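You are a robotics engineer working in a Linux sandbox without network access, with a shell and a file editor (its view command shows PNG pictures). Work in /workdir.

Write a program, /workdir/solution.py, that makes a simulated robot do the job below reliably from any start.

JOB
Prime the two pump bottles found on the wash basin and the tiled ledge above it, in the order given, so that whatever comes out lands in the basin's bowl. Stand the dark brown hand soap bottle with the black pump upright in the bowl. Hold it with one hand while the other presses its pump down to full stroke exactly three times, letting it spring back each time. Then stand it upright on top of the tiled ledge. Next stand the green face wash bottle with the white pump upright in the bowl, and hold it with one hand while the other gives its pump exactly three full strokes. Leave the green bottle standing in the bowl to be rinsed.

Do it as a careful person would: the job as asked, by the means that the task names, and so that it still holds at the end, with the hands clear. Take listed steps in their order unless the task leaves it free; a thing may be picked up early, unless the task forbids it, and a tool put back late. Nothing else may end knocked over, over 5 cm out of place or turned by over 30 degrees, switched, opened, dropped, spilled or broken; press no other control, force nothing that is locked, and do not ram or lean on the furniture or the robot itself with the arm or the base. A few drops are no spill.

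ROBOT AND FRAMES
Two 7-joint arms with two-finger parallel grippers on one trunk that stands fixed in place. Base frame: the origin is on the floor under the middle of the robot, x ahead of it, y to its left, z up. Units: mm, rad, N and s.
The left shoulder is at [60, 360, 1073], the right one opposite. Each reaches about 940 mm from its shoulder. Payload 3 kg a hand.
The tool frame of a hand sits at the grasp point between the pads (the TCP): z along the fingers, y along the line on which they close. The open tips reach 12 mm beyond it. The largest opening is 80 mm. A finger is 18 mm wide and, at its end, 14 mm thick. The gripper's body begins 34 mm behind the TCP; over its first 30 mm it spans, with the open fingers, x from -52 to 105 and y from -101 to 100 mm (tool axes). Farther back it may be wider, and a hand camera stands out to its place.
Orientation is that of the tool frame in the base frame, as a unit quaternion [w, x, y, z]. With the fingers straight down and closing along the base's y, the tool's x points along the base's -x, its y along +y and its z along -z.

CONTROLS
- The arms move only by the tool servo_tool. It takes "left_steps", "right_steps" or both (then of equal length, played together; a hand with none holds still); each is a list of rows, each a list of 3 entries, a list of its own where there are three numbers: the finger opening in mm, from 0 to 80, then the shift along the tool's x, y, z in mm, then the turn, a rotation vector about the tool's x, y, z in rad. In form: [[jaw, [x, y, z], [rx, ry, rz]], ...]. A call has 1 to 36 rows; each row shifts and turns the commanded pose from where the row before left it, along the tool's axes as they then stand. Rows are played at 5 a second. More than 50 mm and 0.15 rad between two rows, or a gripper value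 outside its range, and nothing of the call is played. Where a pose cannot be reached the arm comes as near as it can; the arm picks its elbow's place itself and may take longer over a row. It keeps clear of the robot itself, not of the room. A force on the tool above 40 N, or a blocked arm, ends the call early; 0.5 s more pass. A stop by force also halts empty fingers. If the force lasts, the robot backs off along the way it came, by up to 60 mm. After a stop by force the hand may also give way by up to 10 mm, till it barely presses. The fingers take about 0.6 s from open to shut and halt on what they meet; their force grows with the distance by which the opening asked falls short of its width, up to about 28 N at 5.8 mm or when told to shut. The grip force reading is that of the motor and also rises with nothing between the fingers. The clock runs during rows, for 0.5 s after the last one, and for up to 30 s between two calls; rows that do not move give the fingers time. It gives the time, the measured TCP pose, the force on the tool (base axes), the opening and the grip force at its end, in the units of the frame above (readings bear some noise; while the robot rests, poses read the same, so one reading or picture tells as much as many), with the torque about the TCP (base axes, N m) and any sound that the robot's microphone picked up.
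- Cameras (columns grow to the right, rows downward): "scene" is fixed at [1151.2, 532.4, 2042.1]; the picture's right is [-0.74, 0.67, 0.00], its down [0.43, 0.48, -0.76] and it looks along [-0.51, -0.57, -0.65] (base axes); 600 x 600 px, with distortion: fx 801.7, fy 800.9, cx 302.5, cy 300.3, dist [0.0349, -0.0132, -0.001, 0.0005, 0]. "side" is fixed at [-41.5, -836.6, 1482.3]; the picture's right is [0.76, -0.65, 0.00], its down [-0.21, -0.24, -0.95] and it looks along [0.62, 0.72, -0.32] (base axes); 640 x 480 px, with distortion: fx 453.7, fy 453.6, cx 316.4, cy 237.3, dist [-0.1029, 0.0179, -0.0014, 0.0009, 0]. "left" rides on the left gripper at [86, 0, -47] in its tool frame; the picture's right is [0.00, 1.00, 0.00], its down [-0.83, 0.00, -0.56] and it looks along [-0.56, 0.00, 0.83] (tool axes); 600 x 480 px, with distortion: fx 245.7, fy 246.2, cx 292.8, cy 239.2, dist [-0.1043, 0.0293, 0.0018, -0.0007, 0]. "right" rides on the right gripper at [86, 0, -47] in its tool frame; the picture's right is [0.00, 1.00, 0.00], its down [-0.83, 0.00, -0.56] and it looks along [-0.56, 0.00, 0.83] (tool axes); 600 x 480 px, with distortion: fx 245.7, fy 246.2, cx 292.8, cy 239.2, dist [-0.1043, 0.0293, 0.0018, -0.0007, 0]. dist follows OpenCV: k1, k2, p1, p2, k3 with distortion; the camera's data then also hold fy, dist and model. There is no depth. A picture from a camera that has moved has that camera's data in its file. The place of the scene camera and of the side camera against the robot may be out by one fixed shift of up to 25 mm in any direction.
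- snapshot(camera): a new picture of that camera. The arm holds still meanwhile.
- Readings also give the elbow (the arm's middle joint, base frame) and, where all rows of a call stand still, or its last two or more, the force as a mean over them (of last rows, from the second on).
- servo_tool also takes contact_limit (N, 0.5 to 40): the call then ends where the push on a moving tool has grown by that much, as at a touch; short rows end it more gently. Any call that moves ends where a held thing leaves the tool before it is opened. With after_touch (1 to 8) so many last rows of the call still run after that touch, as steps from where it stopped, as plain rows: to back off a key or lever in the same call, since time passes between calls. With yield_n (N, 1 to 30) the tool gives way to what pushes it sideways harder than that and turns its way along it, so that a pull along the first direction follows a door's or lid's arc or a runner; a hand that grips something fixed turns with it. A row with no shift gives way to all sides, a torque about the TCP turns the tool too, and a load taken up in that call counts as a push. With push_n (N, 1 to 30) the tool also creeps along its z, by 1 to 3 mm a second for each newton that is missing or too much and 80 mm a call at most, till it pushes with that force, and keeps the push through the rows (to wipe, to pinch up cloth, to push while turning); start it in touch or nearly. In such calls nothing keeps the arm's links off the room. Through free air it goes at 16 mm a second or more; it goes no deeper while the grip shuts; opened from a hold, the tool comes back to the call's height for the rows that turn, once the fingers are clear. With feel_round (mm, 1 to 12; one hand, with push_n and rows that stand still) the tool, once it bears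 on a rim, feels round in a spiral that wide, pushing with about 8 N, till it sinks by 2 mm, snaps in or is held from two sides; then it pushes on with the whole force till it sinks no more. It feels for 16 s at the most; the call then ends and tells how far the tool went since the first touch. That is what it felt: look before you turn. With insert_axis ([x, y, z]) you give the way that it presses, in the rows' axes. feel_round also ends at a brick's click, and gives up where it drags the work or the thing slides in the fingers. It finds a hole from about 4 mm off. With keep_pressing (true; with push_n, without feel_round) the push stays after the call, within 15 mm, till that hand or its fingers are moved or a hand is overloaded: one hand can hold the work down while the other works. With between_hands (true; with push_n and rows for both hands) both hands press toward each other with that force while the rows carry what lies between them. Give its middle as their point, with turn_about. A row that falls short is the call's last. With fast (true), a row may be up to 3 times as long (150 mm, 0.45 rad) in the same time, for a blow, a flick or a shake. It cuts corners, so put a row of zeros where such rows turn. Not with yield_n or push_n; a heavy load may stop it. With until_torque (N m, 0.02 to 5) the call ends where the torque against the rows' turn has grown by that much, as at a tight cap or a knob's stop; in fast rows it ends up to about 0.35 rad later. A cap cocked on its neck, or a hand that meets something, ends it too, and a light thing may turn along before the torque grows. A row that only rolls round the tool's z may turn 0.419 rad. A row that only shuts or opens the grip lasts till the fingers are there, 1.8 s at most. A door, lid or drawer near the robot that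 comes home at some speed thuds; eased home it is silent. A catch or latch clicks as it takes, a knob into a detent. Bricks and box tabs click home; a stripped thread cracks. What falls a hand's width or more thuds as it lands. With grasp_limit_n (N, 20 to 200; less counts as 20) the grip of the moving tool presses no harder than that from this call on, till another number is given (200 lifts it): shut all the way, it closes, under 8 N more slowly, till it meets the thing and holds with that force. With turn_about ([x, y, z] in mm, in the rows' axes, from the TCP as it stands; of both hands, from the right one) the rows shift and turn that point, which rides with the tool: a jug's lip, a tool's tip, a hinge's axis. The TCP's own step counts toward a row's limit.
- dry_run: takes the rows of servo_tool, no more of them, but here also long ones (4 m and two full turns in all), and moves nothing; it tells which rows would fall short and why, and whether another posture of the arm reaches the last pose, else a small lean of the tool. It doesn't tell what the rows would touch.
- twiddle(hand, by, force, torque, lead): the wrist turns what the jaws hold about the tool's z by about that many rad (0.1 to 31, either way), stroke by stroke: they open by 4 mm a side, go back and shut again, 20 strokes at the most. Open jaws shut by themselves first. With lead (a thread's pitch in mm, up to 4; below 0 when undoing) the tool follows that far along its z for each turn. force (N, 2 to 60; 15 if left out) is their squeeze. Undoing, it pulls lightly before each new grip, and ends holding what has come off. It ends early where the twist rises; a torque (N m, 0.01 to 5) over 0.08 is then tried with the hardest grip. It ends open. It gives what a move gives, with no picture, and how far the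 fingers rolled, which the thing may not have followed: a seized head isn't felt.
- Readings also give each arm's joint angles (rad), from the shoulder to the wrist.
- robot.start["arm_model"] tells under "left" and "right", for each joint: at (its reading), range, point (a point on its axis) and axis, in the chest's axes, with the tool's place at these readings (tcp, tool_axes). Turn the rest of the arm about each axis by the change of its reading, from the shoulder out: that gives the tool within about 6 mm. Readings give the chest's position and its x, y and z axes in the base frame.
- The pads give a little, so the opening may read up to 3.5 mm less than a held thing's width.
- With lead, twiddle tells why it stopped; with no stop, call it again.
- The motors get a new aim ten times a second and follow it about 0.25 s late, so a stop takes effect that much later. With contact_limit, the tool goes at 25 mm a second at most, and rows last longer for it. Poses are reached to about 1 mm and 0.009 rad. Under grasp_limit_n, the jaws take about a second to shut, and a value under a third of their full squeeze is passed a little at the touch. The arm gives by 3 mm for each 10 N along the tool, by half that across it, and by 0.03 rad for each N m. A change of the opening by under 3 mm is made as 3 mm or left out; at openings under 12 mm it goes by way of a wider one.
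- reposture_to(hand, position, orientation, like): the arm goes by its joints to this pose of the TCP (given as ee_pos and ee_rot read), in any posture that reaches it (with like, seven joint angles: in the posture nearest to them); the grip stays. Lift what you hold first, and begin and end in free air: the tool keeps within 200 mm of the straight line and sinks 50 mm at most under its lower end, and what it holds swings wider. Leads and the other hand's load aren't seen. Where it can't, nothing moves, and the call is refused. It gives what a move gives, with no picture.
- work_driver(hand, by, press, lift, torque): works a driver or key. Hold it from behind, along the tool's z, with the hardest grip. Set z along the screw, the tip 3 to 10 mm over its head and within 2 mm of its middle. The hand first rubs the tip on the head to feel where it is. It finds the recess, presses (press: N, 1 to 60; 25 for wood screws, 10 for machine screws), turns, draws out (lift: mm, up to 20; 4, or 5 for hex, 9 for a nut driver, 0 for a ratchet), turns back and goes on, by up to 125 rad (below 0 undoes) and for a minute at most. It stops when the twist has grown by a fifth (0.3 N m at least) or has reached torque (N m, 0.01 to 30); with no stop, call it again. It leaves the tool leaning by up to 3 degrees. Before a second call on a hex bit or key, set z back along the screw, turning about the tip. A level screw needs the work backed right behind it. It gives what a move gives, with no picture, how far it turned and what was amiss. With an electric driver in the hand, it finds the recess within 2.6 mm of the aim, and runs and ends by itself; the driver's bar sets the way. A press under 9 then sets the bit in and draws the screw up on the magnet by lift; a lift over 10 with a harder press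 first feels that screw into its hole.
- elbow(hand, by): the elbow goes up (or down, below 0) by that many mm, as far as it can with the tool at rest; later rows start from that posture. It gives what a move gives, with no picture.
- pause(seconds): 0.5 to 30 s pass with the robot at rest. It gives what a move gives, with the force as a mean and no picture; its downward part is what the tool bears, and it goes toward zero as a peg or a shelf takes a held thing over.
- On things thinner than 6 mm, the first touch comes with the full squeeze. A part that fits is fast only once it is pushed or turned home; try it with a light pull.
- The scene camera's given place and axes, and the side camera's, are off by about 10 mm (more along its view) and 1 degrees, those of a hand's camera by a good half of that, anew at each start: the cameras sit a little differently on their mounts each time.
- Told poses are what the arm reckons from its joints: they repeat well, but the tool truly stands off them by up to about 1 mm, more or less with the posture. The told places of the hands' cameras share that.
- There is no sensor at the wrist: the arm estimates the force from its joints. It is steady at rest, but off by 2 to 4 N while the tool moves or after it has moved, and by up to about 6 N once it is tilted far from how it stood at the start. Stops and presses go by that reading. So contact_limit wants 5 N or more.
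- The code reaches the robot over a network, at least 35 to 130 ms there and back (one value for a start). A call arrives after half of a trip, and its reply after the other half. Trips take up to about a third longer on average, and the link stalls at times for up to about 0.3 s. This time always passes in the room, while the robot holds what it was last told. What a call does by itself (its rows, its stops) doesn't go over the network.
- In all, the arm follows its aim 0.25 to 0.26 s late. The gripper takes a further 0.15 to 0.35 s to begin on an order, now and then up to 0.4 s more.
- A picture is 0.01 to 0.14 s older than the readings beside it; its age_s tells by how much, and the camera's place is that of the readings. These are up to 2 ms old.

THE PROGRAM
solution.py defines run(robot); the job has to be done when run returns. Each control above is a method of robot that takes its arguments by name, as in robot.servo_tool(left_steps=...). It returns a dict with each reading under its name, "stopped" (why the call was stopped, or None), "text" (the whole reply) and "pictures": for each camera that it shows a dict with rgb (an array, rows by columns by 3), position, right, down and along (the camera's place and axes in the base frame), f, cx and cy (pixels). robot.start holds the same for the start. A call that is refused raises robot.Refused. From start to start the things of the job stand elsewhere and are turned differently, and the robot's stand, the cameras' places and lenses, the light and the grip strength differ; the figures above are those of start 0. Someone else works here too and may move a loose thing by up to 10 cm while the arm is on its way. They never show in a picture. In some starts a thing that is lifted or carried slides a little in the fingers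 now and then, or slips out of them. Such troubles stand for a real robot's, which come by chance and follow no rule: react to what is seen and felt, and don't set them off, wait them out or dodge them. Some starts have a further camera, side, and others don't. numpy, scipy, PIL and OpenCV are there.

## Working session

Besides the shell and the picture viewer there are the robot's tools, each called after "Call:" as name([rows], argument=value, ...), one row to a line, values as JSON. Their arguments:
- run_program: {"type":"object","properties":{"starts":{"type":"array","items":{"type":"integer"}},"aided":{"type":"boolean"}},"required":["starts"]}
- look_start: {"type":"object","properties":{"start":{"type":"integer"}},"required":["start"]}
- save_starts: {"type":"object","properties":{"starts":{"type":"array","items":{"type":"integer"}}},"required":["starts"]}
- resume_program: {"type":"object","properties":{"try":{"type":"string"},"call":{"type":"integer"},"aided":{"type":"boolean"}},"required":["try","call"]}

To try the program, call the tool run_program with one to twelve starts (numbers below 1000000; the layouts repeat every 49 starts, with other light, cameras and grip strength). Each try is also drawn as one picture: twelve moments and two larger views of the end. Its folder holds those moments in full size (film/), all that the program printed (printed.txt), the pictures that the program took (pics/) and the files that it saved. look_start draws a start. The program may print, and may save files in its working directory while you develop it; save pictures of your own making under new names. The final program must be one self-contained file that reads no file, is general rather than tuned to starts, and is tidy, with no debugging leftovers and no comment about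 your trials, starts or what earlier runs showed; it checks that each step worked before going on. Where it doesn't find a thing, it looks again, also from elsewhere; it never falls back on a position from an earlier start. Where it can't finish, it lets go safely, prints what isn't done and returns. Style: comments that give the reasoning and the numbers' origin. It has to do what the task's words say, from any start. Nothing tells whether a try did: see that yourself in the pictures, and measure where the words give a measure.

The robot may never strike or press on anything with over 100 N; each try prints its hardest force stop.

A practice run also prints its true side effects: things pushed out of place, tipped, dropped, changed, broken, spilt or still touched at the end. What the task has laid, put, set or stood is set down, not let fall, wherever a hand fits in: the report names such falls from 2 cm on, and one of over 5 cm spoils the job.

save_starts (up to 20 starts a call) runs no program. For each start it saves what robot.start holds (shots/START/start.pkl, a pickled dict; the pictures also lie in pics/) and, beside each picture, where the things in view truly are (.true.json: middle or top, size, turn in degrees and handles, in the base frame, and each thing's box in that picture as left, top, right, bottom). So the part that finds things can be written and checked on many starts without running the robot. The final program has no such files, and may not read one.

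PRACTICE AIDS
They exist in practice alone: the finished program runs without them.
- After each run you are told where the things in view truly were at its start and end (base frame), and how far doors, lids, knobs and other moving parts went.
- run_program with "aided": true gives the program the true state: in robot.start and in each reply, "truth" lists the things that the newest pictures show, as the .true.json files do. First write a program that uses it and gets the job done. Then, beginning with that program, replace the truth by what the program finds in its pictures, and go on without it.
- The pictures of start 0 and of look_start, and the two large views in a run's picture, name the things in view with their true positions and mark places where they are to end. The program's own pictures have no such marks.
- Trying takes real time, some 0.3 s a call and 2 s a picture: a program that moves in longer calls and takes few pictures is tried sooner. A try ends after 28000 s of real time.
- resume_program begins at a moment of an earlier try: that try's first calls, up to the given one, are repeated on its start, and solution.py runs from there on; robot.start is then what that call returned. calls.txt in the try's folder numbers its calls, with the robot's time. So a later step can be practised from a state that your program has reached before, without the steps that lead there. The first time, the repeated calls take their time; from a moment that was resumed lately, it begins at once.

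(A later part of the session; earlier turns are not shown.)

```bash
cd /workdir; cat src/3_plan.py src/4_arms.py
```

```text
# ----------------------------------------------------------------- planning
# Every move is a chain of straight lines made by servo_tool, whose joints follow() foresees;
# reposture_to is not used, since it picks its way itself and doesn't see the room.  A visit
# goes from the parking place to a "stage" in free air, on to a stand-off and straight to its
# target.  Many ways are drawn at random, and ranked by a merit that is mainly clearance in mm.

PAD_MIDDLE = 3.0        # the pads reach from 6 mm behind the TCP to 12 mm beyond it
STAND_OFF = 85.0        # from here the hand's camera sees the whole bottle before the grip
LEAST_GAP = 3.0         # about the error of a place found from near by
FREE_AIR = 30.0         # least clearance on the way between parking place and stage
SLIDE = 26.0            # a collar that slides out of the pads goes this far till the pump's head catches
LIFT = 40.0             # a bottle is lifted this high first, and lowered by touch from this height
# An idle arm is folded back over its own shoulder, fingers down, the wrist's joints in mid-range.
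PARKED = np.array([0, -0.9, 0, 1.9, 0, 2.14, -0.8])

Grips = namedtuple("Grips", "tool jaw width merit")
Visits = namedtuple("Visits", "index way track jaw merit")
Transfer = namedtuple("Transfer", "hand visit tool width carry away merit")
Priming = namedtuple("Priming", "hand hold press bearing merit")


def aimed(bearing, tilt, roll):
    """Tool axes with level jaws, pointing along bearing and tilt below the level.

    With roll 0 the hand's camera is underneath, with roll pi it is on top.
    """
    return rot(2, bearing) @ rot(1, np.pi / 2 + tilt) @ rot(2, roll)


def collar_grips(bottle, bearing, tilt, roll):
    """Tool poses, in the bottle frame, with the pads just above the collar's middle and clear of the shoulder."""
    low, high, _ = bottle.collar
    return backed(pose(aimed(bearing, tilt, roll), ((low + high) / 2 + 2.5) * UP), PAD_MIDDLE)


def subset(table, which):
    return type(table)(*(column[which] for column in table))


def grips_on(bottle):
    """Ways to take the bottle, as tool poses in the bottle frame, that touch nothing else of it.

    The collar is best: it is round and slim, and the bottle hangs upright from it; best of all
    with one finger under the nozzle, which catches it if it slides.  Where the nozzle is in the
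    way, the body is taken, an oval one across its flat sides.  A fallen bottle is taken from above
    by its body, near enough to its weight not to swivel.
    """
    (long, short), (low, high, neck) = bottle.half_axes, bottle.collar
    around, middle = rad(np.arange(0, 360, 10)), (low + high) / 2
    flat = around if long == short else bottle.long_axis + rad([-8, 0, 8, 172, 180, 188])
    kinds = [  # bearings, height of the pads, how far they stay short of the axis, opening, width, merit
        (around, middle + 2.5, 0, 58, 2 * neck, 6), (around, middle + 2.5, 0, 38, 2 * neck, 0),
        (flat, bottle.shoulder - 8, 3, 80, 2 * short, 0)]
    if lies(bottle.pose):
        down = np.arctan2(-bottle.pose[2, 1], -bottle.pose[2, 0]) + rad(np.arange(-24, 25, 8))
        kinds = [(down, bottle.shoulder - below, 3, 80, 2 * long, 0) for below in (8, 18)]
    parts = []
    for bearings, height, short_by, jaw, width, merit in kinds:
        bearing, tilt, roll = combos(bearings, rad(np.arange(0, 51, 10)), [0, np.pi])
        tool = backed(pose(aimed(bearing, tilt, roll), height * UP), PAD_MIDDLE + short_by)
        gap = np.minimum.reduce(
            [ball_gap(moved(backed(tool, mm), hand_balls(jaw)), bottle.balls) for mm in (0, 12, 24, 36)]
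            + [ball_gap(moved(tool, hand_balls(width)), bottle.pump_balls)])
        same, catch = np.ones(len(tool)), (height > low) & (np.abs(np.sin(bearing)) > 0.85)
        kind = Grips(tool, jaw * same, width * same, merit + 16 * catch + 1.5 * np.minimum(gap, 8) - 4 * tilt)
        parts.append(subset(kind, gap > LEAST_GAP))
    return Grips(*map(np.concatenate, zip(*parts)))


def by_jaw(measure, T, jaws):
    """measure(poses, jaw) for poses that each have an opening of their own."""
    gaps = np.empty(len(T))
    for jaw in np.unique(jaws):
        gaps[jaws == jaw] = measure(T[jaws == jaw], jaw)
    return gaps


def best_of_each(group, merit, count):
    """Indices of the count highest merits within each group."""
    order = np.lexsort((-merit, group))
    rank = np.arange(len(order)) - np.searchsorted(group[order], group[order])
    return order[rank < count]


def posture_merit(arm_gap, room):
    return np.minimum(arm_gap, 45) / 4 + 20 * np.minimum(room, 0.55)


class Planner:
    """Plans in a room of known pose, from the arms' joints as they stand."""

    TRAVEL = (4,) * 6       # steps checked on each leg of the way to a stage,
    INWARD = (4, 5)         # and from there to the stand-off and to the target

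    def __init__(self, room, joints, rng):
        self.room, self.joints, self.rng = room, joints, rng
        self.empty = Obstacles(room)

    def among(self, bottles):
        return self.empty.plus(*(moved(b.pose, b.balls) for b in bottles if b.pose is not None))

    def around(self, hand, bottles):
        """Obstacles for a hand: the room, these bottles and the other arm."""
        return self.among(bottles).plus(robot_balls(OTHER[hand], self.joints(OTHER[hand]), 80)[0])

    def stages(self, T):
        """A pose in free air near each T: higher, and farther from the wall."""
        away = self.rng.uniform((-90, -30, 30), (-10, 30, 110), (len(T), 3))
        return shifted(T, away @ self.room[:3, :3].T)

    def travels(self, hand, guides, bend=0.35):
        """Ways that take the tool where it would go if the joints went to the guides on bent lines.

        The arm will end in another posture than its guide, but its wrist turns the right way round.
        """
        start, share = self.joints(hand), np.linspace(0, 1, len(self.TRAVEL) + 1)[1:, None, None]
        bends = self.rng.normal(0, bend, guides.shape) * self.rng.uniform(0, 2, (len(guides), 1))
        return [frames(hand, q)[:, 8] for q in start + share * (guides - start) + np.sin(np.pi * share) * bends]

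    def guides(self, hand, T, count):
        """Up to count postures for each pose T, the nearer to the present one the likelier."""
        Q, index = postures(hand, T, self.rng, samples=10)
        keep = best_of_each(index, self.rng.uniform(0, 2, len(Q)) - norm(Q - self.joints(hand), axis=1), count)
        return Q[keep], index[keep]

    @staticmethod
    def along(measure, track):
        return measure(track.reshape(-1, *track.shape[2:])).reshape(track.shape[:2])

    def homeward(self, hand, obstacles):
        """A clear way to the parking place or, failing that, a part of the way there; else None."""
        start = self.joints(hand)
        for part in (1, 0.5, 0.2):
            guides = start + part * (PARKED - start) + self.rng.normal(0, 0.3, (700, 7)) * (part < 1)
            way = self.travels(hand, guides, bend=0.5 * part)
            track, room = follow(hand, start, way, self.TRAVEL)
            off = norm(track[:, -1] - PARKED, axis=1)
            able = np.nonzero(room > min(JOINT_ROOM, joint_room(start) - 0.02))[0]
            able = able[np.argsort(off[able])[:300]]
            if not len(able):
                continue
            gaps = self.along(lambda q: obstacles.whole_gap(hand, q, 80), track[able])
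            # Out of a tight spot the clearance has to grow only step by step.
            spare = (gaps - np.minimum(gaps[:, :1] - 3 + 3 * np.arange(gaps.shape[1]), FREE_AIR))[:, 1:].min(1)
            merit = np.minimum(spare, 25) - 30 * off[able] + 20 * np.minimum(room[able], 0.55)
            best = np.argmax(np.where(spare > 0, merit, -np.inf))
            if spare[best] > 0:
                return [T[able[best]] for T in way]
        return None

    def arm_fits(self, hand, way, obstacles):
        """Whether the arm, from its joints as they stand, can follow the way and stays clear."""
        counts = [int(span(a, b) / 25) + 1 for a, b in zip([tool_pose(hand, self.joints(hand))] + way, way)]
        track, room = follow(hand, self.joints(hand), [T[None] for T in way], counts)
        return room[0] > 0.03 and obstacles.arm_gap(hand, track[0, 1:]).min() > 0

    def grip_fits(self, hand, T, jaw, bottles):
        """Whether the open hand stays clear on the last of its way in to the pose T."""
        return self.around(hand, bottles).hand_gap(np.array([backed(T, mm) for mm in (0, 12, 24, 36)]), jaw).min() > 0

    def inner_gaps(self, hand, track, jaws, obstacles, target):
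        """Least gaps of hand and arm along tracks (n, steps, 7) from a stage to a target.

        The target's own balls count only up to the stand-off: grips_on has seen to the rest.
        """
        n, steps = track.shape[:2]
        tools = frames(hand, track.reshape(-1, 7))[:, 8].reshape(n, steps, 4, 4)
        outer, with_target = self.INWARD[0] + 1, obstacles.plus(target)
        hand_gap = np.c_[
            self.along(lambda T: by_jaw(with_target.hand_gap, T, np.repeat(jaws, outer)), tools[:, :outer]),
            self.along(lambda T: by_jaw(obstacles.hand_gap, T, np.repeat(jaws, steps - outer)), tools[:, outer:])]
        return hand_gap.min(1), self.along(lambda q: with_target.arm_gap(hand, q), track).min(1)

    def visits(self, hand, T, near, jaws, obstacles, target, count, tries=1500):
        """Up to count ways to each of the poses T, by way of a stage and of near.

        Each has the index of its pose, its own poses (n, 8, 4, 4), its joints, opening and merit.
        """
        able = np.nonzero(np.minimum(by_jaw(obstacles.hand_gap, T, jaws),
                                     by_jaw(obstacles.hand_gap, near, jaws)) > LEAST_GAP)[0]
        index = np.repeat(able, int(np.clip(tries / 3 / max(len(able), 1), 1, 6)))
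        stages, with_target = self.stages(near[index]), obstacles.plus(target)
        staged = with_target.hand_gap(stages, 80) > FREE_AIR
        guides, which = self.guides(hand, stages[staged], 3)
        index = index[staged][which]
        way = self.travels(hand, guides) + [near[index], T[index]]
        track, room = follow(hand, self.joints(hand), way, self.TRAVEL + self.INWARD)
        way, at_stage = np.stack(way, 1), sum(self.TRAVEL)

        # The cheap tests come first.
        keep = np.nonzero(room > JOINT_ROOM)[0]
        gap = with_target.arm_gap(hand, track[keep, -1])
        keep, merit = keep[gap > LEAST_GAP], posture_merit(gap, room[keep])[gap > LEAST_GAP]
        keep = keep[best_of_each(index[keep], merit, 3 * count)]
        hand_gap, arm_gap = self.inner_gaps(hand, track[keep, at_stage:], jaws[index[keep]], obstacles, target)
        clear = np.minimum(hand_gap, arm_gap) > LEAST_GAP
        keep, merit = keep[clear], (2 * np.minimum(hand_gap, 14) + posture_merit(arm_gap, room[keep]))[clear]
        gap = self.along(lambda q: with_target.whole_gap(hand, q, 80), track[keep, 1:at_stage + 1]).min(1)
        keep, merit = keep[gap > FREE_AIR], (merit + np.minimum(gap, 60) / 6)[gap > FREE_AIR]
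        best = best_of_each(index[keep], merit, count)
        keep = keep[best]
        return Visits(index[keep], way[keep], track[keep], jaws[index[keep]], merit[best])

    def lookout(self, hand):
        """A way to some pose in front of the ledge from which the hand's camera overlooks the basin, or None.

        It keeps off the whole ledge and deck, since a bottle may stand anywhere there.
        """
        u, v, z = np.c_[combos([385], np.arange(-480, 400, 70), [1270]), combos([230], np.arange(-280, 281, 70), [960])]
        anywhere = moved(self.room, np.c_[u, v, z, np.full(len(u), 115)])
        v, bearing, tilt = self.rng.uniform((-200, -0.5, 0.1), (200, 0.5, 0.8), (30, 3)).T
        T = self.room @ pose(aimed(bearing, tilt, np.pi), np.outer(v, (0, 1, 0)) + (60, 0, 1330))
        visits = self.visits(hand, T, T, np.full(len(T), 80), self.around(hand, []), anywhere, 1)
        return subset(visits, 0) if len(visits.index) else None

    def primings(self, bottle, at, others, any_nozzle=False):
        """Ways to hold the bottle, standing at pose at, with one hand and press it with the other.

        The nozzle has to point away from the holding hand, so that the squirt falls in the bowl.
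        With any_nozzle, the bottle may still be turned to suit.  The best comes first.
        """
        bearing, tilt, roll = combos(rad(np.arange(0, 360, 20) if any_nozzle else np.arange(-80, 81, 10)),
                                     rad([10, 20, 30]), [0, np.pi])
        holds = at @ collar_grips(bottle, bearing, tilt, roll)
        aside = np.zeros(len(holds)) if any_nozzle else np.abs(bearing)
        # The shut fingertips press, upright or leaning; their lowest edge is rounded by 4 mm.
        turn, lean, roll = combos(rad(np.arange(0, 360, 30)), rad([90, 72, 55]), [0, np.pi])
        R = aimed(turn, lean, roll)
        edge = np.c_[-5 * np.sign(np.round(R[:, 2, 0], 3)), np.zeros(len(R)), np.full(len(R), 8)]
        presses = at @ pose(R, (bottle.top + 4 - bottle.STROKE) * UP - np.einsum("nij,nj->ni", R, edge))
        target, found = moved(at, bottle.body_balls if any_nozzle else bottle.balls), []
        tries = 500 if any_nozzle else 1500
        for hand in HANDS:
            other = OTHER[hand]
            hold = self.visits(hand, holds, backed(holds, STAND_OFF), np.full(len(holds), 58),
                               self.around(hand, others), target, 2, tries)
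            if not len(hold.index):
                continue
            press = self.visits(other, presses, shifted(presses, 60 * UP), np.zeros(len(presses)),
                                self.among(others), target, 3, tries)
            if not len(press.index):
                continue
            down, above = (robot_balls(other, press.track[:, step], 0) for step in (-1, -1 - self.INWARD[1]))
            for i, held in enumerate(robot_balls(hand, hold.track[:, -1], 2 * bottle.collar[2])):
                # The two pairs of fingers are near each other by design, and are left out.
                gap = np.minimum.reduce([ball_gap(down[:, :-16], held), ball_gap(down[:, -16:], held[:-16]),
                                         ball_gap(above, held)])
                merit = press.merit + 12 * lean[press.index] + 1.2 * np.minimum(gap, 28)
                for j in np.argsort(-np.where(gap > 12, merit, -np.inf))[:min(6, np.sum(gap > 12))]:
                    if ball_gap(robot_balls(other, press.track[j, :sum(self.TRAVEL) + 1], 0), held).min() > FREE_AIR:
                        h = hold.index[i]
                        found.append(Priming(hand, subset(hold, i), subset(press, j), heading(at) + bearing[h],
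                                             hold.merit[i] + merit[j] - 8 * tilt[h] - 5 * aside[h]))
                        break
        return sorted(found, key=lambda priming: -priming.merit)

    def bowl_places(self, bottle, others):
        """Bottle poses in the bowl from which it can be primed, and their merits.

        The spots lie beside the drain, and so far inside the flat floor (200 x 300 mm) that
        the nozzle's tip is over it whichever way it points.
        """
        places, merits, nozzles = [], [], rad(np.arange(0, 360, 10))
        for u, v in ((-40, 0), (-30, -55), (-30, 55), (10, -80), (10, 80)):
            at = self.room @ pose(p=(u, v, BOWL_Z))
            ways = self.primings(bottle, at, others, any_nozzle=True)
            if ways:
                aside = np.abs(wrap(nozzles[:, None] - [way.bearing for way in ways]))
                merit = np.where(aside < rad(55), [way.merit for way in ways] - 5 * aside, -np.inf).max(1)
                places.append(pose(rot(2, nozzles), at[:3, 3])[np.isfinite(merit)])
                merits.append(merit[np.isfinite(merit)])
        if not places:
            raise Setback("no way was found for both hands into the bowl")
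        return np.concatenate(places), np.concatenate(merits)

    def ledge_places(self, others):
        """Bottle poses on the ledge's free stretch, well in from its edge and away from other bottles."""
        u, v, nozzle = combos([345, 360], np.arange(-300, 241, 20), rad(np.arange(0, 360, 10)))
        places = self.room @ pose(rot(2, nozzle), np.c_[u, v, np.full(len(u), LEDGE_Z)])
        # Half a gripper, 100 mm, and a nozzle have to fit in beside the bottle that is taken next.
        apart = np.full(len(u), 200.0)
        for other in others:
            if other.pose is not None:
                apart = np.minimum(apart, norm(places[:, :3, 3] - other.pose[:3, 3], axis=1))
        return places[apart > 130], (apart - 200)[apart > 130] / 3

    def spare_places(self, bottle, others):
        """Bottle poses on the level where it stands, from which it can be taken with slanting fingers.

        Only such a grip reaches down into the bowl.  A bottle that is hemmed in, or whose nozzle is
        in the way of that, is first stood here; if the whole turn can't be had, a part of it helps.
        A fallen bottle may be stood on any level.
        """
        spots = ([(345, v, LEDGE_Z) for v in (-240, -120, 0, 120, 240)]
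                 + [(215, v, DECK_Z) for v in (-230, -190, -150, 150)] + [(-30, v, BOWL_Z) for v in (-80, 0, 80)])
        nozzles = rad(np.arange(0, 360, 10))
        bearing, tilt, roll = combos(nozzles, rad([20, 30]), [0, np.pi])
        places, merits = [], []
        for spot in [spot for spot in spots if lies(bottle.pose) or abs(spot[2] - bottle.pose[2, 3]) < 10]:
            at = pose(p=apply(self.room, spot))
            T, merit = at @ collar_grips(bottle, bearing, tilt, roll), np.full(len(nozzles), -100.0)
            for hand in HANDS:
                visits = self.visits(hand, T, backed(T, STAND_OFF), np.full(len(T), 58), self.around(hand, others),
                                     moved(at, bottle.body_balls), 1, 500)
                # The fingers pass a nozzle that is up to 90 degrees off their own direction.
                beyond = np.maximum(np.abs(wrap(nozzles[:, None] - bearing[visits.index])) - rad(90), 0)
                merit = np.maximum(merit, (visits.merit / 2 - 12 * (beyond > 0) - 30 * beyond).max(1, initial=-100))
            places.append(pose(rot(2, nozzles), at[:3, 3]))
            merits.append(merit)
        return np.concatenate(places), np.concatenate(merits)

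    def carry_ways(self, start, end):
        """Random ways between bottle poses: lift, off the ledge or deck, over the place, down."""
        n, rng, to_room = len(end), self.rng, inv(self.room)
        (u, v, z), b = (to_room @ start)[:3, 3], (to_room @ end)[:, :3, 3]
        # The lift leans away from the wall, but only towards the middle of the deck or ledge.
        # A fallen bottle needs room for its foot to swing down.
        rise = LIFT + 60 * lies(start)
        lift = np.tile((u - np.clip(u - (360 if z > DECK_Z + 50 else 225), 0, 12), v, z + rise), (n, 1))
        over = b + np.outer(LIFT + np.where(b[:, 2] > DECK_Z + 50, 5, rng.uniform(5, 120, n)), UP)
        high, low = np.where(lift[:, 2:] > over[:, 2:], lift, over), np.where(lift[:, 2:] > over[:, 2:], over, lift)
        via = high + rng.uniform(0, 1, (n, 1)) * (low - high) * (1, 1, 0) + rng.uniform((-60, -50, 0), (0, 50, 30), (n, 3))
        via[:, 0] = np.minimum(via[:, 0], rng.uniform(80, 220, n))
        halfway = Rotation.from_rotvec(turn_between(start, end) * rng.uniform(0, 1, (n, 1))).as_matrix() @ start[:3, :3]
        return [pose(start[:3, :3], apply(self.room, lift)), pose(halfway, apply(self.room, via)),
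                pose(end[:, :3, :3], apply(self.room, over)), end]

    def transfer(self, bottle, places, place_merits, others, tries=3000):
        """The best way found to take the bottle and stand it at one of the places, or None."""
        grips, best, place_merits = grips_on(bottle), None, place_merits - place_merits.max()
        T, target = bottle.pose @ grips.tool, moved(bottle.pose, bottle.balls)
        for hand in HANDS:
            obstacles = self.around(hand, others)
            visits = self.visits(hand, T, backed(T, STAND_OFF), grips.jaw, obstacles, target, 2, 2500)
            if not len(visits.index):
                continue
            # Pair grips with places at random, the better ones more often.
            g, merit = visits.index, visits.merit + grips.merit[visits.index]
            i, j = (self.rng.choice(len(m), 4 * tries, p=w / w.sum())
                    for m in (merit, place_merits) for w in [np.exp((m - m.max()) / 8)])
            end = places[j] @ grips.tool[g[i]]
            wrist = apply(end, [(0, 0, -207)])[:, 0] * (1, 1 if hand == "right" else -1, 1)
            turn = norm(turn_between(bottle.pose, places[j]), axis=1)
            keep = np.nonzero((norm(wrist - SHOULDER, axis=1) < 790) & (turn < 2.6))[0][:2 * tries]
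            keep = keep[by_jaw(obstacles.hand_gap, end[keep], visits.jaw[i[keep]]) > 8][:tries]
            if not len(keep):
                continue
            i, j, turn = i[keep], j[keep], turn[keep]
            tool, jaws = grips.tool[g[i]], visits.jaw[i]
            carry = [B @ tool for B in self.carry_ways(bottle.pose, places[j])]
            away = [backed(carry[-1], STAND_OFF), self.stages(backed(carry[-1], STAND_OFF))]
            steps = (2, 12, 12, 4)
            joints, room = follow(hand, visits.track[i, -1], carry + away, steps + self.INWARD[::-1])
            score = merit[i] + place_merits[j] + 20 * np.minimum(room, 0.55) - 3 * turn
            for k in [k for k in np.argsort(-score) if room[k] > JOINT_ROOM][:400]:
                # What the checks below add is at most 24 for the hand and load and 11 for the arm.
                if best is not None and score[k] + 35 < best.merit + 2:
                    break
                held, free = joints[k, :sum(steps) + 1], joints[k, sum(steps):]
                load = moved(inv(tool[k]), np.r_[bottle.balls, bottle.body_balls - (0, 0, SLIDE, 0)])
                tools = frames(hand, held)[:, 8]
                gap = min(obstacles.hand_gap(tools, grips.width[g[i[k]]]).min(),
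                          obstacles.gap(moved(tools[steps[0]:-steps[-1]], load)).min())
                if gap < LEAST_GAP:
                    continue
                placed = moved(places[j[k]], bottle.balls)
                hand_gap, arm_gap = self.inner_gaps(hand, free[None, ::-1], jaws[k:k + 1], obstacles, placed)
                gap, arm_gap = min(gap, hand_gap[0]), min(arm_gap[0], obstacles.arm_gap(hand, held, load).min())
                total = score[k] + 1.2 * min(gap, 20) + min(arm_gap, 45) / 4
                if (min(gap, arm_gap) > LEAST_GAP and (best is None or total > best.merit)
                        and obstacles.plus(placed).whole_gap(hand, free[-1], 80)[0] > FREE_AIR):
                    best = Transfer(hand, subset(visits, i[k]), tool[k], grips.width[g[i[k]]],
                                    [T[k] for T in carry], [T[k] for T in away], total)
        return best

# ------------------------------------------------------------------- moving

TRAVEL_STEP = 32.0      # mm to a row in free air: 160 mm and 0.64 rad a second


class Arms:
    """The robot's controls, and the readings that they gave last."""

    def __init__(self, robot):
        self.robot, self.readings = robot, dict(robot.start)
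        self.jaw = {hand: 80.0 for hand in HANDS}

    def call(self, name, **arguments):
        try:
            reply = getattr(self.robot, name)(**arguments)
        except self.robot.Refused as refusal:
            raise Setback(f"{name} was refused: {refusal}") from None
        self.readings.update(reply)
        return reply

    def joints(self, hand):
        return np.array(self.readings[hand + "_joint angles"], float)

    def tool(self, hand):
        w, x, y, z = self.readings[hand + "_ee_rot"]
        return pose(Rotation.from_quat([x, y, z, w]).as_matrix(), self.readings[hand + "_ee_pos"])

    def opening(self, hand):
        return self.readings[hand + "_opening"]

    def holds(self, hand):
        return self.jaw[hand] == 0 and self.opening(hand) > 3

    def lift_force(self, hand):
        """Upward force on the tool."""
        return self.readings[hand + "_wrist_force"][2]

    def picture(self, camera):
        return self.call("snapshot", camera=camera)["pictures"][camera]

    def play(self, hand, steps, **limits):
        """Play pose steps, each in the tool's own axes; returns why that was stopped, or None."""
        rows = [[self.jaw[hand], step[:3, 3].tolist(), Rotation.from_matrix(step[:3, :3]).as_rotvec().tolist()]
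                for step in steps]
        for i in range(0, len(rows), 36):
            stopped = self.call("servo_tool", **{hand + "_steps": rows[i:i + 36]}, **limits)["stopped"]
            if stopped:
                return stopped
        return None

    def set_jaw(self, hand, jaw):
        """The fingers need up to 0.75 s to begin and 0.6 s to move: six rows and the call's half second."""
        self.jaw[hand] = float(jaw)
        self.play(hand, [pose()] * 6)

    def try_glide(self, hand, way, step=20.0, **limits):
        """Go in straight lines through the poses, step mm (or step / 250 rad) to a row."""
        poses = [self.tool(hand)]
        for goal in way:
            poses += between(poses[-1], goal, int(span(poses[-1], goal) / step) + 1)
        return self.play(hand, [inv(a) @ b for a, b in zip(poses, poses[1:])], **limits)

    def glide(self, hand, way, step=20.0, **limits):
        """As try_glide, but the last pose has to be reached."""
        stopped = self.try_glide(hand, way, step, **limits)
        miss = norm(self.tool(hand)[:3, 3] - way[-1][:3, 3])
        if stopped or miss > 12:
            raise Setback(f"the {hand} hand stayed {miss:.0f} mm short: {stopped}")
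```

```bash
cd /workdir; cat src/5_a_room.py src/5_b_bottles.py
```

```text
# ------------------------------------------------- cameras, and finding the room

class View:
    """One picture, its camera, and how the arms stood when it was taken."""

    def __init__(self, camera, picture, arms):
        self.camera = camera
        self.robot = np.concatenate([robot_balls(hand, arms.joints(hand), arms.opening(hand))[0] for hand in HANDS])
        self.own_marks = placed(arms.tool(camera), pad_marks(arms.opening(camera))) if camera in HANDS else MARKS[:0]
        u, _, vt = np.linalg.svd(np.c_[picture["right"], picture["down"], picture["along"]])
        self.told = self.pose = pose(u @ vt, picture["position"])
        self.focal = np.array([picture["f"], picture.get("fy", picture["f"])])
        self.centre = np.array([picture["cx"], picture["cy"]])
        self.dist = np.array(picture.get("dist", np.zeros(5)), float)
        # Most of a bathroom is white, so its brighter pixels set the white balance.
        rgb = cv2.GaussianBlur(picture["rgb"].astype("f4"), (0, 0), 0.7)
        some = rgb[::4, ::4].reshape(-1, 3)
        self.rgb = rgb / np.median(some[some.sum(1) >= np.median(some.sum(1))], 0)
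        self.grey = self.rgb.mean(2)
        self.size = np.array(self.grey.shape[::-1])

    def correct(self, error):
        """error is the camera's shift (mm) and turn (rad) on its mount, in its own axes."""
        self.pose = self.told @ pose(Rotation.from_rotvec(error[3:]).as_matrix(), error[:3])

    def pixels(self, points):
        """Where points fall in the picture; those behind the camera fall far outside."""
        P = (points - self.pose[:3, 3]) @ self.pose[:3, :3]
        depth = np.maximum(P[..., 2], 0.3 * norm(P, axis=-1))
        x, y, (k1, k2, p1, p2, k3) = P[..., 0] / depth, P[..., 1] / depth, self.dist
        r = np.minimum(x * x + y * y, 4)
        gain = 1 + r * (k1 + r * (k2 + r * k3)) + 1e3 * (P[..., 2] < 0)
        bent = np.stack([x * gain + 2 * p1 * x * y + p2 * (r + 2 * x * x),
                         y * gain + 2 * p2 * x * y + p1 * (r + 2 * y * y)], -1)
        return bent * self.focal + self.centre

    def shows(self, pixels):
        return np.all((pixels > 1) & (pixels < self.size - 2), -1)

    def sample(self, image, pixels):
        """The image's values at the pixels, and nan outside the picture."""
        values = map_coordinates(image, np.moveaxis(pixels[..., ::-1], -1, 0), order=1)
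        return np.where(self.shows(pixels), values, np.nan)


def edge(start, end, dark_side, count):
    """Marks along a straight edge: rows of place, direction, and the way to its darker side."""
    return np.stack(np.broadcast_arrays(np.linspace(start, end, count), unit(np.subtract(end, start)), dark_side), 1)


DRAIN_MARKS = np.stack([ring(31, 764, 12) + (*DRAIN, 0), np.cross(UP, ring(1, 0, 12)), -ring(1, 0, 12)], 1)
# Edges that stand out against what lies behind them, in the room frame.
MARKS = np.concatenate([
    DRAIN_MARKS,
    edge((-199, -270, 871), (-199, 270, 871), (-1, 0, 0), 16),      # the basin's front and sides
    edge((-170, 300, 872), (250, 300, 872), (0, 1, 0), 13),
    edge((-170, -300.8, 872), (250, -300.8, 872), (0, -1, 0), 13),
    edge((-260, 489, 863), (200, 489, 863), (0, -1, 0), 8),         # the counter's end and front
    edge((-282, 500, 846), (-282, 800, 846), (-1, 0, 0), 6),
    edge((454, -240, 1270), (454, 290, 1270), (0, 0, 1), 14)])      # the mirror frame's lower edge
# How far the cameras may be off: the task's figures, with the fixed cameras' 25 mm shift added in.
HAND_CAMERA_ERROR = np.array([3, 3, 6, 0.007, 0.007, 0.007])
FIXED_CAMERA_ERROR = np.array([18, 18, 25, 0.015, 0.015, 0.015])


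def pad_marks(jaw):
    """The seams between the dark pads and the white fingers, in the tool frame."""
    y = jaw / 2
    pad = np.concatenate([edge((9.1, y + 8.9, -4), (9.1, y + 8.9, 7), (0, -1, 0), 4),
                          edge((6, y + 7.9, -4.9), (-6, y + 7.9, -4.9), (0, -1, 0), 4)])
    return np.r_[pad, pad * (1, -1, 1)]


def placed(T, marks):
    return marks @ T[:3, :3].T + np.outer((1, 0, 0), T[:3, 3])


def contrast(view, poses, marks, width=16):
    """For the marks at each pose, by how much they are darker on their dark side; no one mark counts much."""
    light, dark = (view.sample(view.grey, view.pixels(apply(poses, marks[:, 0] + mm * marks[:, 2]))) for mm in (-width, width))
    return np.nansum(np.clip(light - dark, -0.2, 0.35), -1)


def rough_room(views):
    """Try every place within reach as the drain, then every turn of the room about the best ones."""
    x, y = combos(np.arange(150, 900, 10), np.arange(-750, 751, 10))
    drains, to_middle = np.c_[x, y, 0 * x], pose(p=(*-DRAIN, 0))
    best = np.argsort(-sum(contrast(view, pose(p=drains) @ to_middle, DRAIN_MARKS) for view in views))[:400]
    which, turn = combos(best, rad(np.arange(-90, 91, 3)))
    rooms = pose(rot(2, turn), drains[which]) @ to_middle
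    return rooms[np.argmax(sum(contrast(view, rooms, MARKS) for view in views))]


def rough_shift(views, room):
    """The shift of the views' camera on its mount that best fits the pads or, without any, the room."""
    on_hand = views[0].camera in HANDS
    step, width = (1.0, 1.2) if on_hand else (7.0, 10)
    shifts = step * np.stack(combos(np.arange(-12, 13), np.arange(-12, 13), np.arange(-18, 19, 2)), 1)
    return shifts[np.argmax(sum(
        contrast(view, pose(p=(view.pose[:3, 3] - apply(view.told, shifts))),
                 view.own_marks if on_hand else placed(room, MARKS), width) for view in views) - norm(shifts, axis=1) / step / 40)]


def match_marks(view, marks, reach):
    """Look across each mark, up to reach pixels, for the sharpest step from light to dark.

    Returns the pixels found, nan where there is none, and the edges' normals in the picture.
    """
    place, along, dark = (view.pixels(marks[:, 0] + offset) for offset in (0, marks[:, 1], marks[:, 2]))
    along = unit(along - place + 1e-9)
    normal = along[:, ::-1] * (1, -1)
    normal *= np.sign(((dark - place) * normal).sum(1, keepdims=True))
    steps = np.arange(-reach - 1, reach + 1.1, 0.2)
    profile = sum(view.sample(view.grey, (place + side * along)[:, None] + steps[:, None] * normal[:, None])
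                  for side in (-1.5, 0, 1.5)) / 3
    steps = steps[5:-5]
    drop = np.nan_to_num(profile[:, :-10] - profile[:, 10:]) * (1 - 0.3 * (steps / reach) ** 2)
    step = np.where(drop.max(1) > 0.05, steps[drop.argmax(1)], np.nan)
    return place + step[:, None] * normal, normal


def fit_room(views, room):
    """Fit the room's pose and every camera's error to the marks, narrowing the search round by round.

    The pads tie a hand's camera to its tool; the room's known heights then give the camera's tilt.
    Returns the room, the errors by camera, and for each view which of its marks agree.
    """
    cameras = sorted({view.camera for view in views})
    scale = np.array([HAND_CAMERA_ERROR if camera in HANDS else FIXED_CAMERA_ERROR for camera in cameras])

    def unpack(x):
        errors = dict(zip(cameras, x[3:].reshape(-1, 6) * scale))
        for view in views:
            view.correct(errors[view.camera])
        at = room @ pose(rot(2, x[2] / 30), (10 * x[0], 10 * x[1], 0))
        return at, errors, [np.r_[placed(at, MARKS), view.own_marks] for view in views]

    def misses(x):
        return [((view.pixels(marks[:, 0]) - seen) * normal).sum(1)
                for view, marks, (seen, normal) in zip(views, unpack(x)[2], matches)]

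    def residuals(x):
        """Marks that caught another edge count less and less (Cauchy's loss); the errors are held near 0."""
        miss, soft = np.nan_to_num(np.concatenate(misses(x))), 0.3 * reach
        return np.r_[np.sign(miss) * soft * np.sqrt(np.log1p((miss / soft) ** 2)), x[3:]]

    x = np.zeros(3 + scale.size)
    unpack(x)
    for i, camera in enumerate(cameras):
        x[3 + 6 * i:6 + 6 * i] = rough_shift([view for view in views if view.camera == camera], room) / scale[i, :3]
    for reach in (9, 6, 4, 2.5, 2.5):
        matches = [match_marks(view, marks, reach) for view, marks in zip(views, unpack(x)[2])]
        x = least_squares(residuals, x, max_nfev=12).x
    fit_room.last = misses(x), matches  # DEV
    return *unpack(x)[:2], [np.abs(miss) < 1.2 for miss in misses(x)]

# ------------------------------------------------------- finding the bottles
# A bottle is told by its colour.  Every place where one can stand is tried roughly; at the
# best ones its outline is drawn over each view, and moved and turned till it fits.

def darkness(rgb):
    """1 on the soap bottle, which is at most 0.3 as bright as the white around it, and 0 on that white."""
    return np.clip((0.68 - rgb.mean(-1)) / 0.32, 0, 1)


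def greenness(rgb):
    """1 on the face wash bottle, whose green tops its red and blue by a quarter, and 0 on what is grey."""
    red, green, blue = np.moveaxis(rgb, -1, 0)
    return np.clip(((green - np.maximum(red, blue)) / (green + 0.05) - 0.02) / 0.1, 0, 1)


def turned(*rings):
    """Points round a convex part, from (z, radius) or (z, long, short) rings."""
    return np.concatenate([ring(1, z, 24) * (radii[0], radii[-1], 1) for z, *radii in rings])


def spout(*stations):
    """A bent nozzle as convex pieces, from (x, z, radius) stations."""
    balls = [r * np.r_[np.eye(3), -np.eye(3)] + (x, 0, z) for x, z, r in stations]
    return [np.r_[a, b] for a, b in zip(balls, balls[1:])]


def sticker(radius, first, last, low, high):
    """The lower and upper edge of a label on a round body, between two bearings in degrees."""
    a = rad(np.linspace(first, last, 40))
    return np.array([np.c_[radius * np.cos(a), radius * np.sin(a), np.full(40, z)] for z in (low, high)])


# The pump has the body's colour (1) or hasn't (0); labels never have it.
Looks = namedtuple("Looks", "colour body pump pump_colour labels")
LOOKS = {
    "hand soap": Looks(
        darkness, turned((0, 32.7, 23.1), (98, 32.7, 23.1), (105, 30.3, 22), (112, 23, 18.3), (118, 13.5)) @ rot(2, rad(28)),
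        [turned((118, 13.7), (137.5, 13.7)), turned((137, 7.5), (145, 7.5)), turned((145, 3.5), (155, 3.5)),
         turned((150, 4), (162.7, 12.9), (164.7, 11)), *spout((10, 161.8, 4.3), (33, 160.8, 3.4), (39, 157.3, 3.2))],
        1, []),
    "face wash": Looks(
        greenness, turned((0, 31.2), (90, 31.2), (97, 29.5), (105.5, 24), (113.5, 15)),
        [turned((113.5, 14.3), (129, 14.3)), turned((129, 4), (146, 4)), turned((146, 6), (151, 13), (158, 13)),
         *spout((10, 155, 4), (36, 152, 3))],
        0, [sticker(31.2, -60, 60, 11, 79), sticker(31.2, 92, 152, 20, 43)])}


def in_sight(view, room, points):
    """Whether the view shows the points (n, 3): nothing of the robot about them, no fitting well before them."""
    eye = view.pose[:3, 3]
    reach, rays = norm(points - eye, axis=1, keepdims=True), unit(points - eye)
    centres, radii = view.robot[:, :3] - eye, view.robot[:, 3] + 3.5     # the balls miss the gripper's corners
    depth = rays @ centres.T
    robot = ((centres ** 2).sum(1) - depth ** 2 < radii ** 2) & (depth > radii) & (depth < reach + 60)
    rays = (rays @ room[:3, :3] + 1e-9)[:, None]
    middle = (FITTINGS[:, :3] - apply(inv(room), eye)) / rays
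    half = (FITTINGS[:, 3:6] + FITTINGS[:, 6:] * (1, 1, 0)) / np.abs(rays)
    enter, leave = (middle - half).max(2), (middle + half).min(2)
    fitting = (0 < enter) & (enter < np.minimum(leave, reach - 45))
    return view.shows(view.pixels(points)) & ~robot.any(1) & ~fitting.any(1)


def resting_poses(room, bottle):
    """Poses in which the bottle can stand, 8 mm apart, or lie, 15 mm apart, in the bowl, on the deck or on the ledge."""
    poses, radius = [], bottle.half_axes[1]
    for (u0, u1), (v0, v1), z in [((-88, 97), (-144, 145), BOWL_Z), ((176, 273), (-280, 281), DECK_Z),
                                  ((304, 465), (-480, 385), LEDGE_Z)]:
        poses.append(pose(p=np.stack(combos(np.arange(u0, u1, 8), np.arange(v0, v1, 8), [z]), 1)))
        *middle, swing = combos(np.arange(u0, u1, 15), np.arange(v0, v1, 15), [z + radius], rad(np.arange(0, 360, 20)))
        poses.append(pose(aimed(swing, 0, 0), np.stack(middle, 1)) @ pose(p=(0, 0, -60)))
    return room @ np.concatenate(poses)


def rough_scores(view, room, bottle, poses):
    """By how much the bottle's colour is stronger where its body would be than on both sides of that."""
    (long, short), total = bottle.half_axes, 0
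    offsets = np.array([-long - 16, -0.7 * short, 0, 0.7 * short, long + 16])[:, None, None]
    for z in (25, 55, 85, 100):
        axis = apply(poses, [z * UP])[:, 0]
        pixels = view.pixels(axis + offsets * unit(np.cross(axis - view.pose[:3, 3], poses[:, :3, 2]))).astype("f4")
        rgb = cv2.remap(view.rgb, pixels, None, cv2.INTER_LINEAR, borderMode=cv2.BORDER_REPLICATE)
        colour = LOOKS[bottle.name].colour(rgb / rgb.mean(2).max(0).clip(0.3, 1)[:, None])
        score = (colour[1:4].mean(0) - colour[[0, 4]].mean(0)) / 4
        score[score != 0] *= in_sight(view, room, axis[score != 0])
        total += score
    return total


TURNS = rad(np.arange(0, 360, 5))
Sighting = namedtuple("Sighting", "gain pose doubts cameras")


class Patch:
    """The part of a view round a bottle pose T, redrawn without distortion, square to the line of sight."""

    SIZE, STEP = 160, 1.5       # pixels, and mm to a pixel

    def __init__(self, view, room, bottle, T):
        self.looks, self.T, self.camera, self.eye = LOOKS[bottle.name], T, view.camera, view.pose[:3, 3]
        self.middle = apply(T, bottle.middle)
        self.range, sight = norm(self.middle - self.eye), unit(self.middle - self.eye)
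        right = unit(np.cross(sight, UP) + 1e-9)
        self.axes = np.c_[right, np.cross(sight, right), sight]
        offsets = (np.arange(self.SIZE) - self.SIZE / 2) * self.STEP
        points = self.middle + offsets[:, None, None] * self.axes[:, 1] + offsets[:, None] * right
        shown = in_sight(view, room, points[2::4, 2::4].reshape(-1, 3)).reshape(self.SIZE // 4, -1)
        rgb = cv2.remap(view.rgb, view.pixels(points).astype("f4"), None, cv2.INTER_LINEAR)
        self.shown = cv2.erode(np.kron(shown, np.ones((4, 4))).astype("f4"), np.ones((3, 3)))
        self.colour = self.looks.colour(rgb / np.percentile(rgb.mean(2)[self.shown >= self.shown.max()], 70).clip(0.3))
        self.grain = max(self.range / view.focal[0] / self.STEP, 0.5)       # the size of the camera's pixels
        # After fit_room a hand's camera aims true to 0.004 rad and a fixed one to 0.008; sizes hold to 3 %.
        error = self.range * np.array([0.004, 0.004, 0.03] if view.camera in HANDS else [0.008, 0.008, 0.05])
        self.weight = np.diag([0, 0, error[0] ** -2])
        self.weight[:2, :2] = (self.axes / error)[:2] @ (self.axes / error)[:2].T

    def posed(self, shift, turn):
        """T shifted along x and y, swung about the vertical by shift[2] mm at its ends, and turned about its own axis."""
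        swing = pose(rot(2, shift[2] / 80), self.middle + (*shift[:2], 0)) @ pose(p=-self.middle)
        return swing @ self.T @ pose(rot(2, turn))

    def corners(self, T, points):
        """Where points of the bottle at T fall, in thirds of a pixel with four binary places, as OpenCV draws."""
        P = (apply(T, points) - self.eye) @ self.axes
        return np.int32(16 * (3 * (P[:, :2] / np.maximum(P[:, 2:], 10) * self.range / self.STEP + self.SIZE / 2) + 1))

    def drawn(self, T):
        """The colour that the patch would have if the bottle stood at the pose T."""
        image, looks, eye = np.zeros((3 * self.SIZE,) * 2, np.uint8), self.looks, apply(inv(T), self.eye)
        body = [(cv2.convexHull(self.corners(T, looks.body)), 1)]
        for label in looks.labels:
            facing = ((eye - label[0]) * label[0])[:, :2].sum(1) > 0
            if facing.any():
                body.append((self.corners(T, np.r_[label[0, facing], label[1, facing][::-1]]), 0))
        pump = [(cv2.convexHull(self.corners(T, part)), looks.pump_colour) for part in looks.pump]
        for outline, value in body + pump if eye[2] > looks.body[-1, 2] else pump + body:
            cv2.fillPoly(image, [outline], 255 * value, shift=4)
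        return cv2.GaussianBlur(cv2.blur(image, (3, 3))[1::3, 1::3].astype("f4") / 255, (0, 0), self.grain)

    def gain(self, shift=(0, 0, 0), turn=0):
        """By how much the bottle, shifted and turned from T, lessens the squared misfit; and the most that it could."""
        drawn = self.drawn(self.posed(shift, turn))
        shown = drawn * self.shown / self.grain
        return np.array([np.vdot(shown, 2 * self.colour - drawn), np.vdot(shown, drawn)])

    def best_shift(self, turn):
        """For a standing bottle a swing would be just another turn, and is left out."""
        free = np.eye(3)[:3 if lies(self.T) else 2]
        return minimize(lambda x: -self.gain(x @ free, turn)[0], np.zeros(len(free)), method="Nelder-Mead",
                        options=dict(initial_simplex=5 * np.eye(len(free) + 1, len(free)), xatol=0.3, fatol=np.inf)).x @ free

    def gains(self):
        """The gain for each of the TURNS; the best shift changes little within an eighth of a turn."""
        shifts = [self.best_shift(turn) for turn in TURNS[::9]]
        return np.array([self.gain(shifts[round(i / 9) % 8], turn)[0] for i, turn in enumerate(TURNS)])


class Eyes:
    """Takes the pictures, and keeps the room's pose and the cameras' errors."""

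    AGREES = 0.66       # share of a drawn bottle that has to agree; highlights and print cost up to a quarter
    ENOUGH = 500        # how much of it has to be in sight: the farthest view of a whole bottle gives about 1200

    def __init__(self, arms):
        self.arms, self.room = arms, None
        self.first_views = [View(camera, picture, arms) for camera, picture in arms.readings["pictures"].items()]
        self.errors = {view.camera: np.zeros(6) for view in self.first_views}

    def views(self, *cameras):
        """New views from these cameras, or from all."""
        views = [View(camera, self.arms.picture(camera), self.arms) for camera in cameras or self.errors]
        for view in views:
            view.correct(self.errors[view.camera])
        return views

    def find_room(self, views):
        """Fit the room and the cameras; it counts as found if the hands' cameras agree on 30 of its marks."""
        room, errors, agree = fit_room(views, rough_room([view for view in views if view.camera in HANDS]))
        found = sum(marks[:len(MARKS)].sum() for view, marks in zip(views, agree) if view.camera in HANDS) >= 30
        print('  room', [(v.camera[:2], int(o[:len(MARKS)].sum()), int(o[len(MARKS):].sum())) for v, o in zip(views, agree)])  # DEV
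        if found:
            self.room, self.errors = room, errors
        return found

    def patches(self, bottle, views, T):
        patches = [Patch(view, self.room, bottle, T) for view in views]
        return [patch for patch in patches if patch.gain()[1] > self.ENOUGH]

    def fit(self, bottle, patches, doubts, error):
        """Fit the bottle to each patch, whose place is good to error mm; None unless most of them agree.

        Not every view shows the nozzle or a label, so the doubts that earlier views have raised
        against each of the TURNS are added in.
        """
        agreeing, total = [], 0
        self.last = []  # DEV
        for patch in patches:
            gains = patch.gains()
            turn = TURNS[np.argmax(gains)]
            shift = patch.best_shift(turn)
            gain, most = patch.gain(shift, turn)
            total += gain
            self.last.append('%.0f:q%.2f/%.0f,%.0f,%.0f' % (patch.range, gain / (most + 1e-9), most, norm(shift[:2] @ patch.axes[:2, :2]), np.degrees(wrap(turn))))  # DEV
            if gain > self.AGREES * max(most, self.ENOUGH) and norm(shift[:2] @ patch.axes[:2, :2]) < 25:
                agreeing.append(patch)
                doubts = doubts - gains
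        print('    fit', bottle.name, 'lying' if patches and lies(patches[0].T) else '', '%.0f' % total, *self.last)  # DEV
        if 2 * len(agreeing) < max(len(patches), 1):
            return None
        best = np.argmin(doubts)
        shift = np.linalg.solve(sum(patch.weight for patch in agreeing) + np.eye(3) / error ** 2,
                                sum(patch.weight @ patch.best_shift(TURNS[best]) for patch in agreeing))
        # The cap lets one clear sight of the nozzle from near by overrule all earlier views.
        return Sighting(total, agreeing[0].posed(shift, TURNS[best]), np.minimum(np.roll(doubts - doubts[best], -best), 200),
                        [patch.camera for patch in agreeing])

    @staticmethod
    def note(bottle, sighting):
        """A bottle that is missed keeps its last pose, to be steered clear of."""
        bottle.seen_by = []
        if sighting:
            _, bottle.pose, bottle.doubts, bottle.seen_by = sighting
        return bool(sighting)

    def follow(self, bottle, views):
        """Whether the bottle is still where it was; None if no view shows that place."""
        patches = self.patches(bottle, views, bottle.pose)
        return self.note(bottle, self.fit(bottle, patches, bottle.doubts, error=4)) if patches else None

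    def find(self, bottle, views):
        """Look for the bottle where it was last seen, else in the likeliest of all poses.

        From afar a fallen bottle can pass for a standing one, or for one that lies the other way
        round, so poses that score nearly as well as the first to fit get their try too.
        """
        if bottle.seen_by and self.follow(bottle, views):
            return True
        poses = resting_poses(self.room, bottle)
        ends = apply(poses, [0 * UP, bottle.top * UP])
        scores = sum(rough_scores(view, self.room, bottle, poses) for view in views)
        sightings, least = [], 0.5
        for _ in range(6):
            i = np.argmax(scores)
            print('    try %.2f' % scores[i], end='')  # DEV
            sighting = scores[i] > least and self.fit(bottle, self.patches(bottle, views, poses[i]), 0 * TURNS, error=20)
            if sighting:
                sightings.append(sighting)
                least = max(least, 0.8 * scores[i])
            scores[norm(ends - ends[i], axis=2).max(1) < 70] = 0
        return self.note(bottle, max(sightings, key=lambda sighting: sighting.gain, default=None))
```

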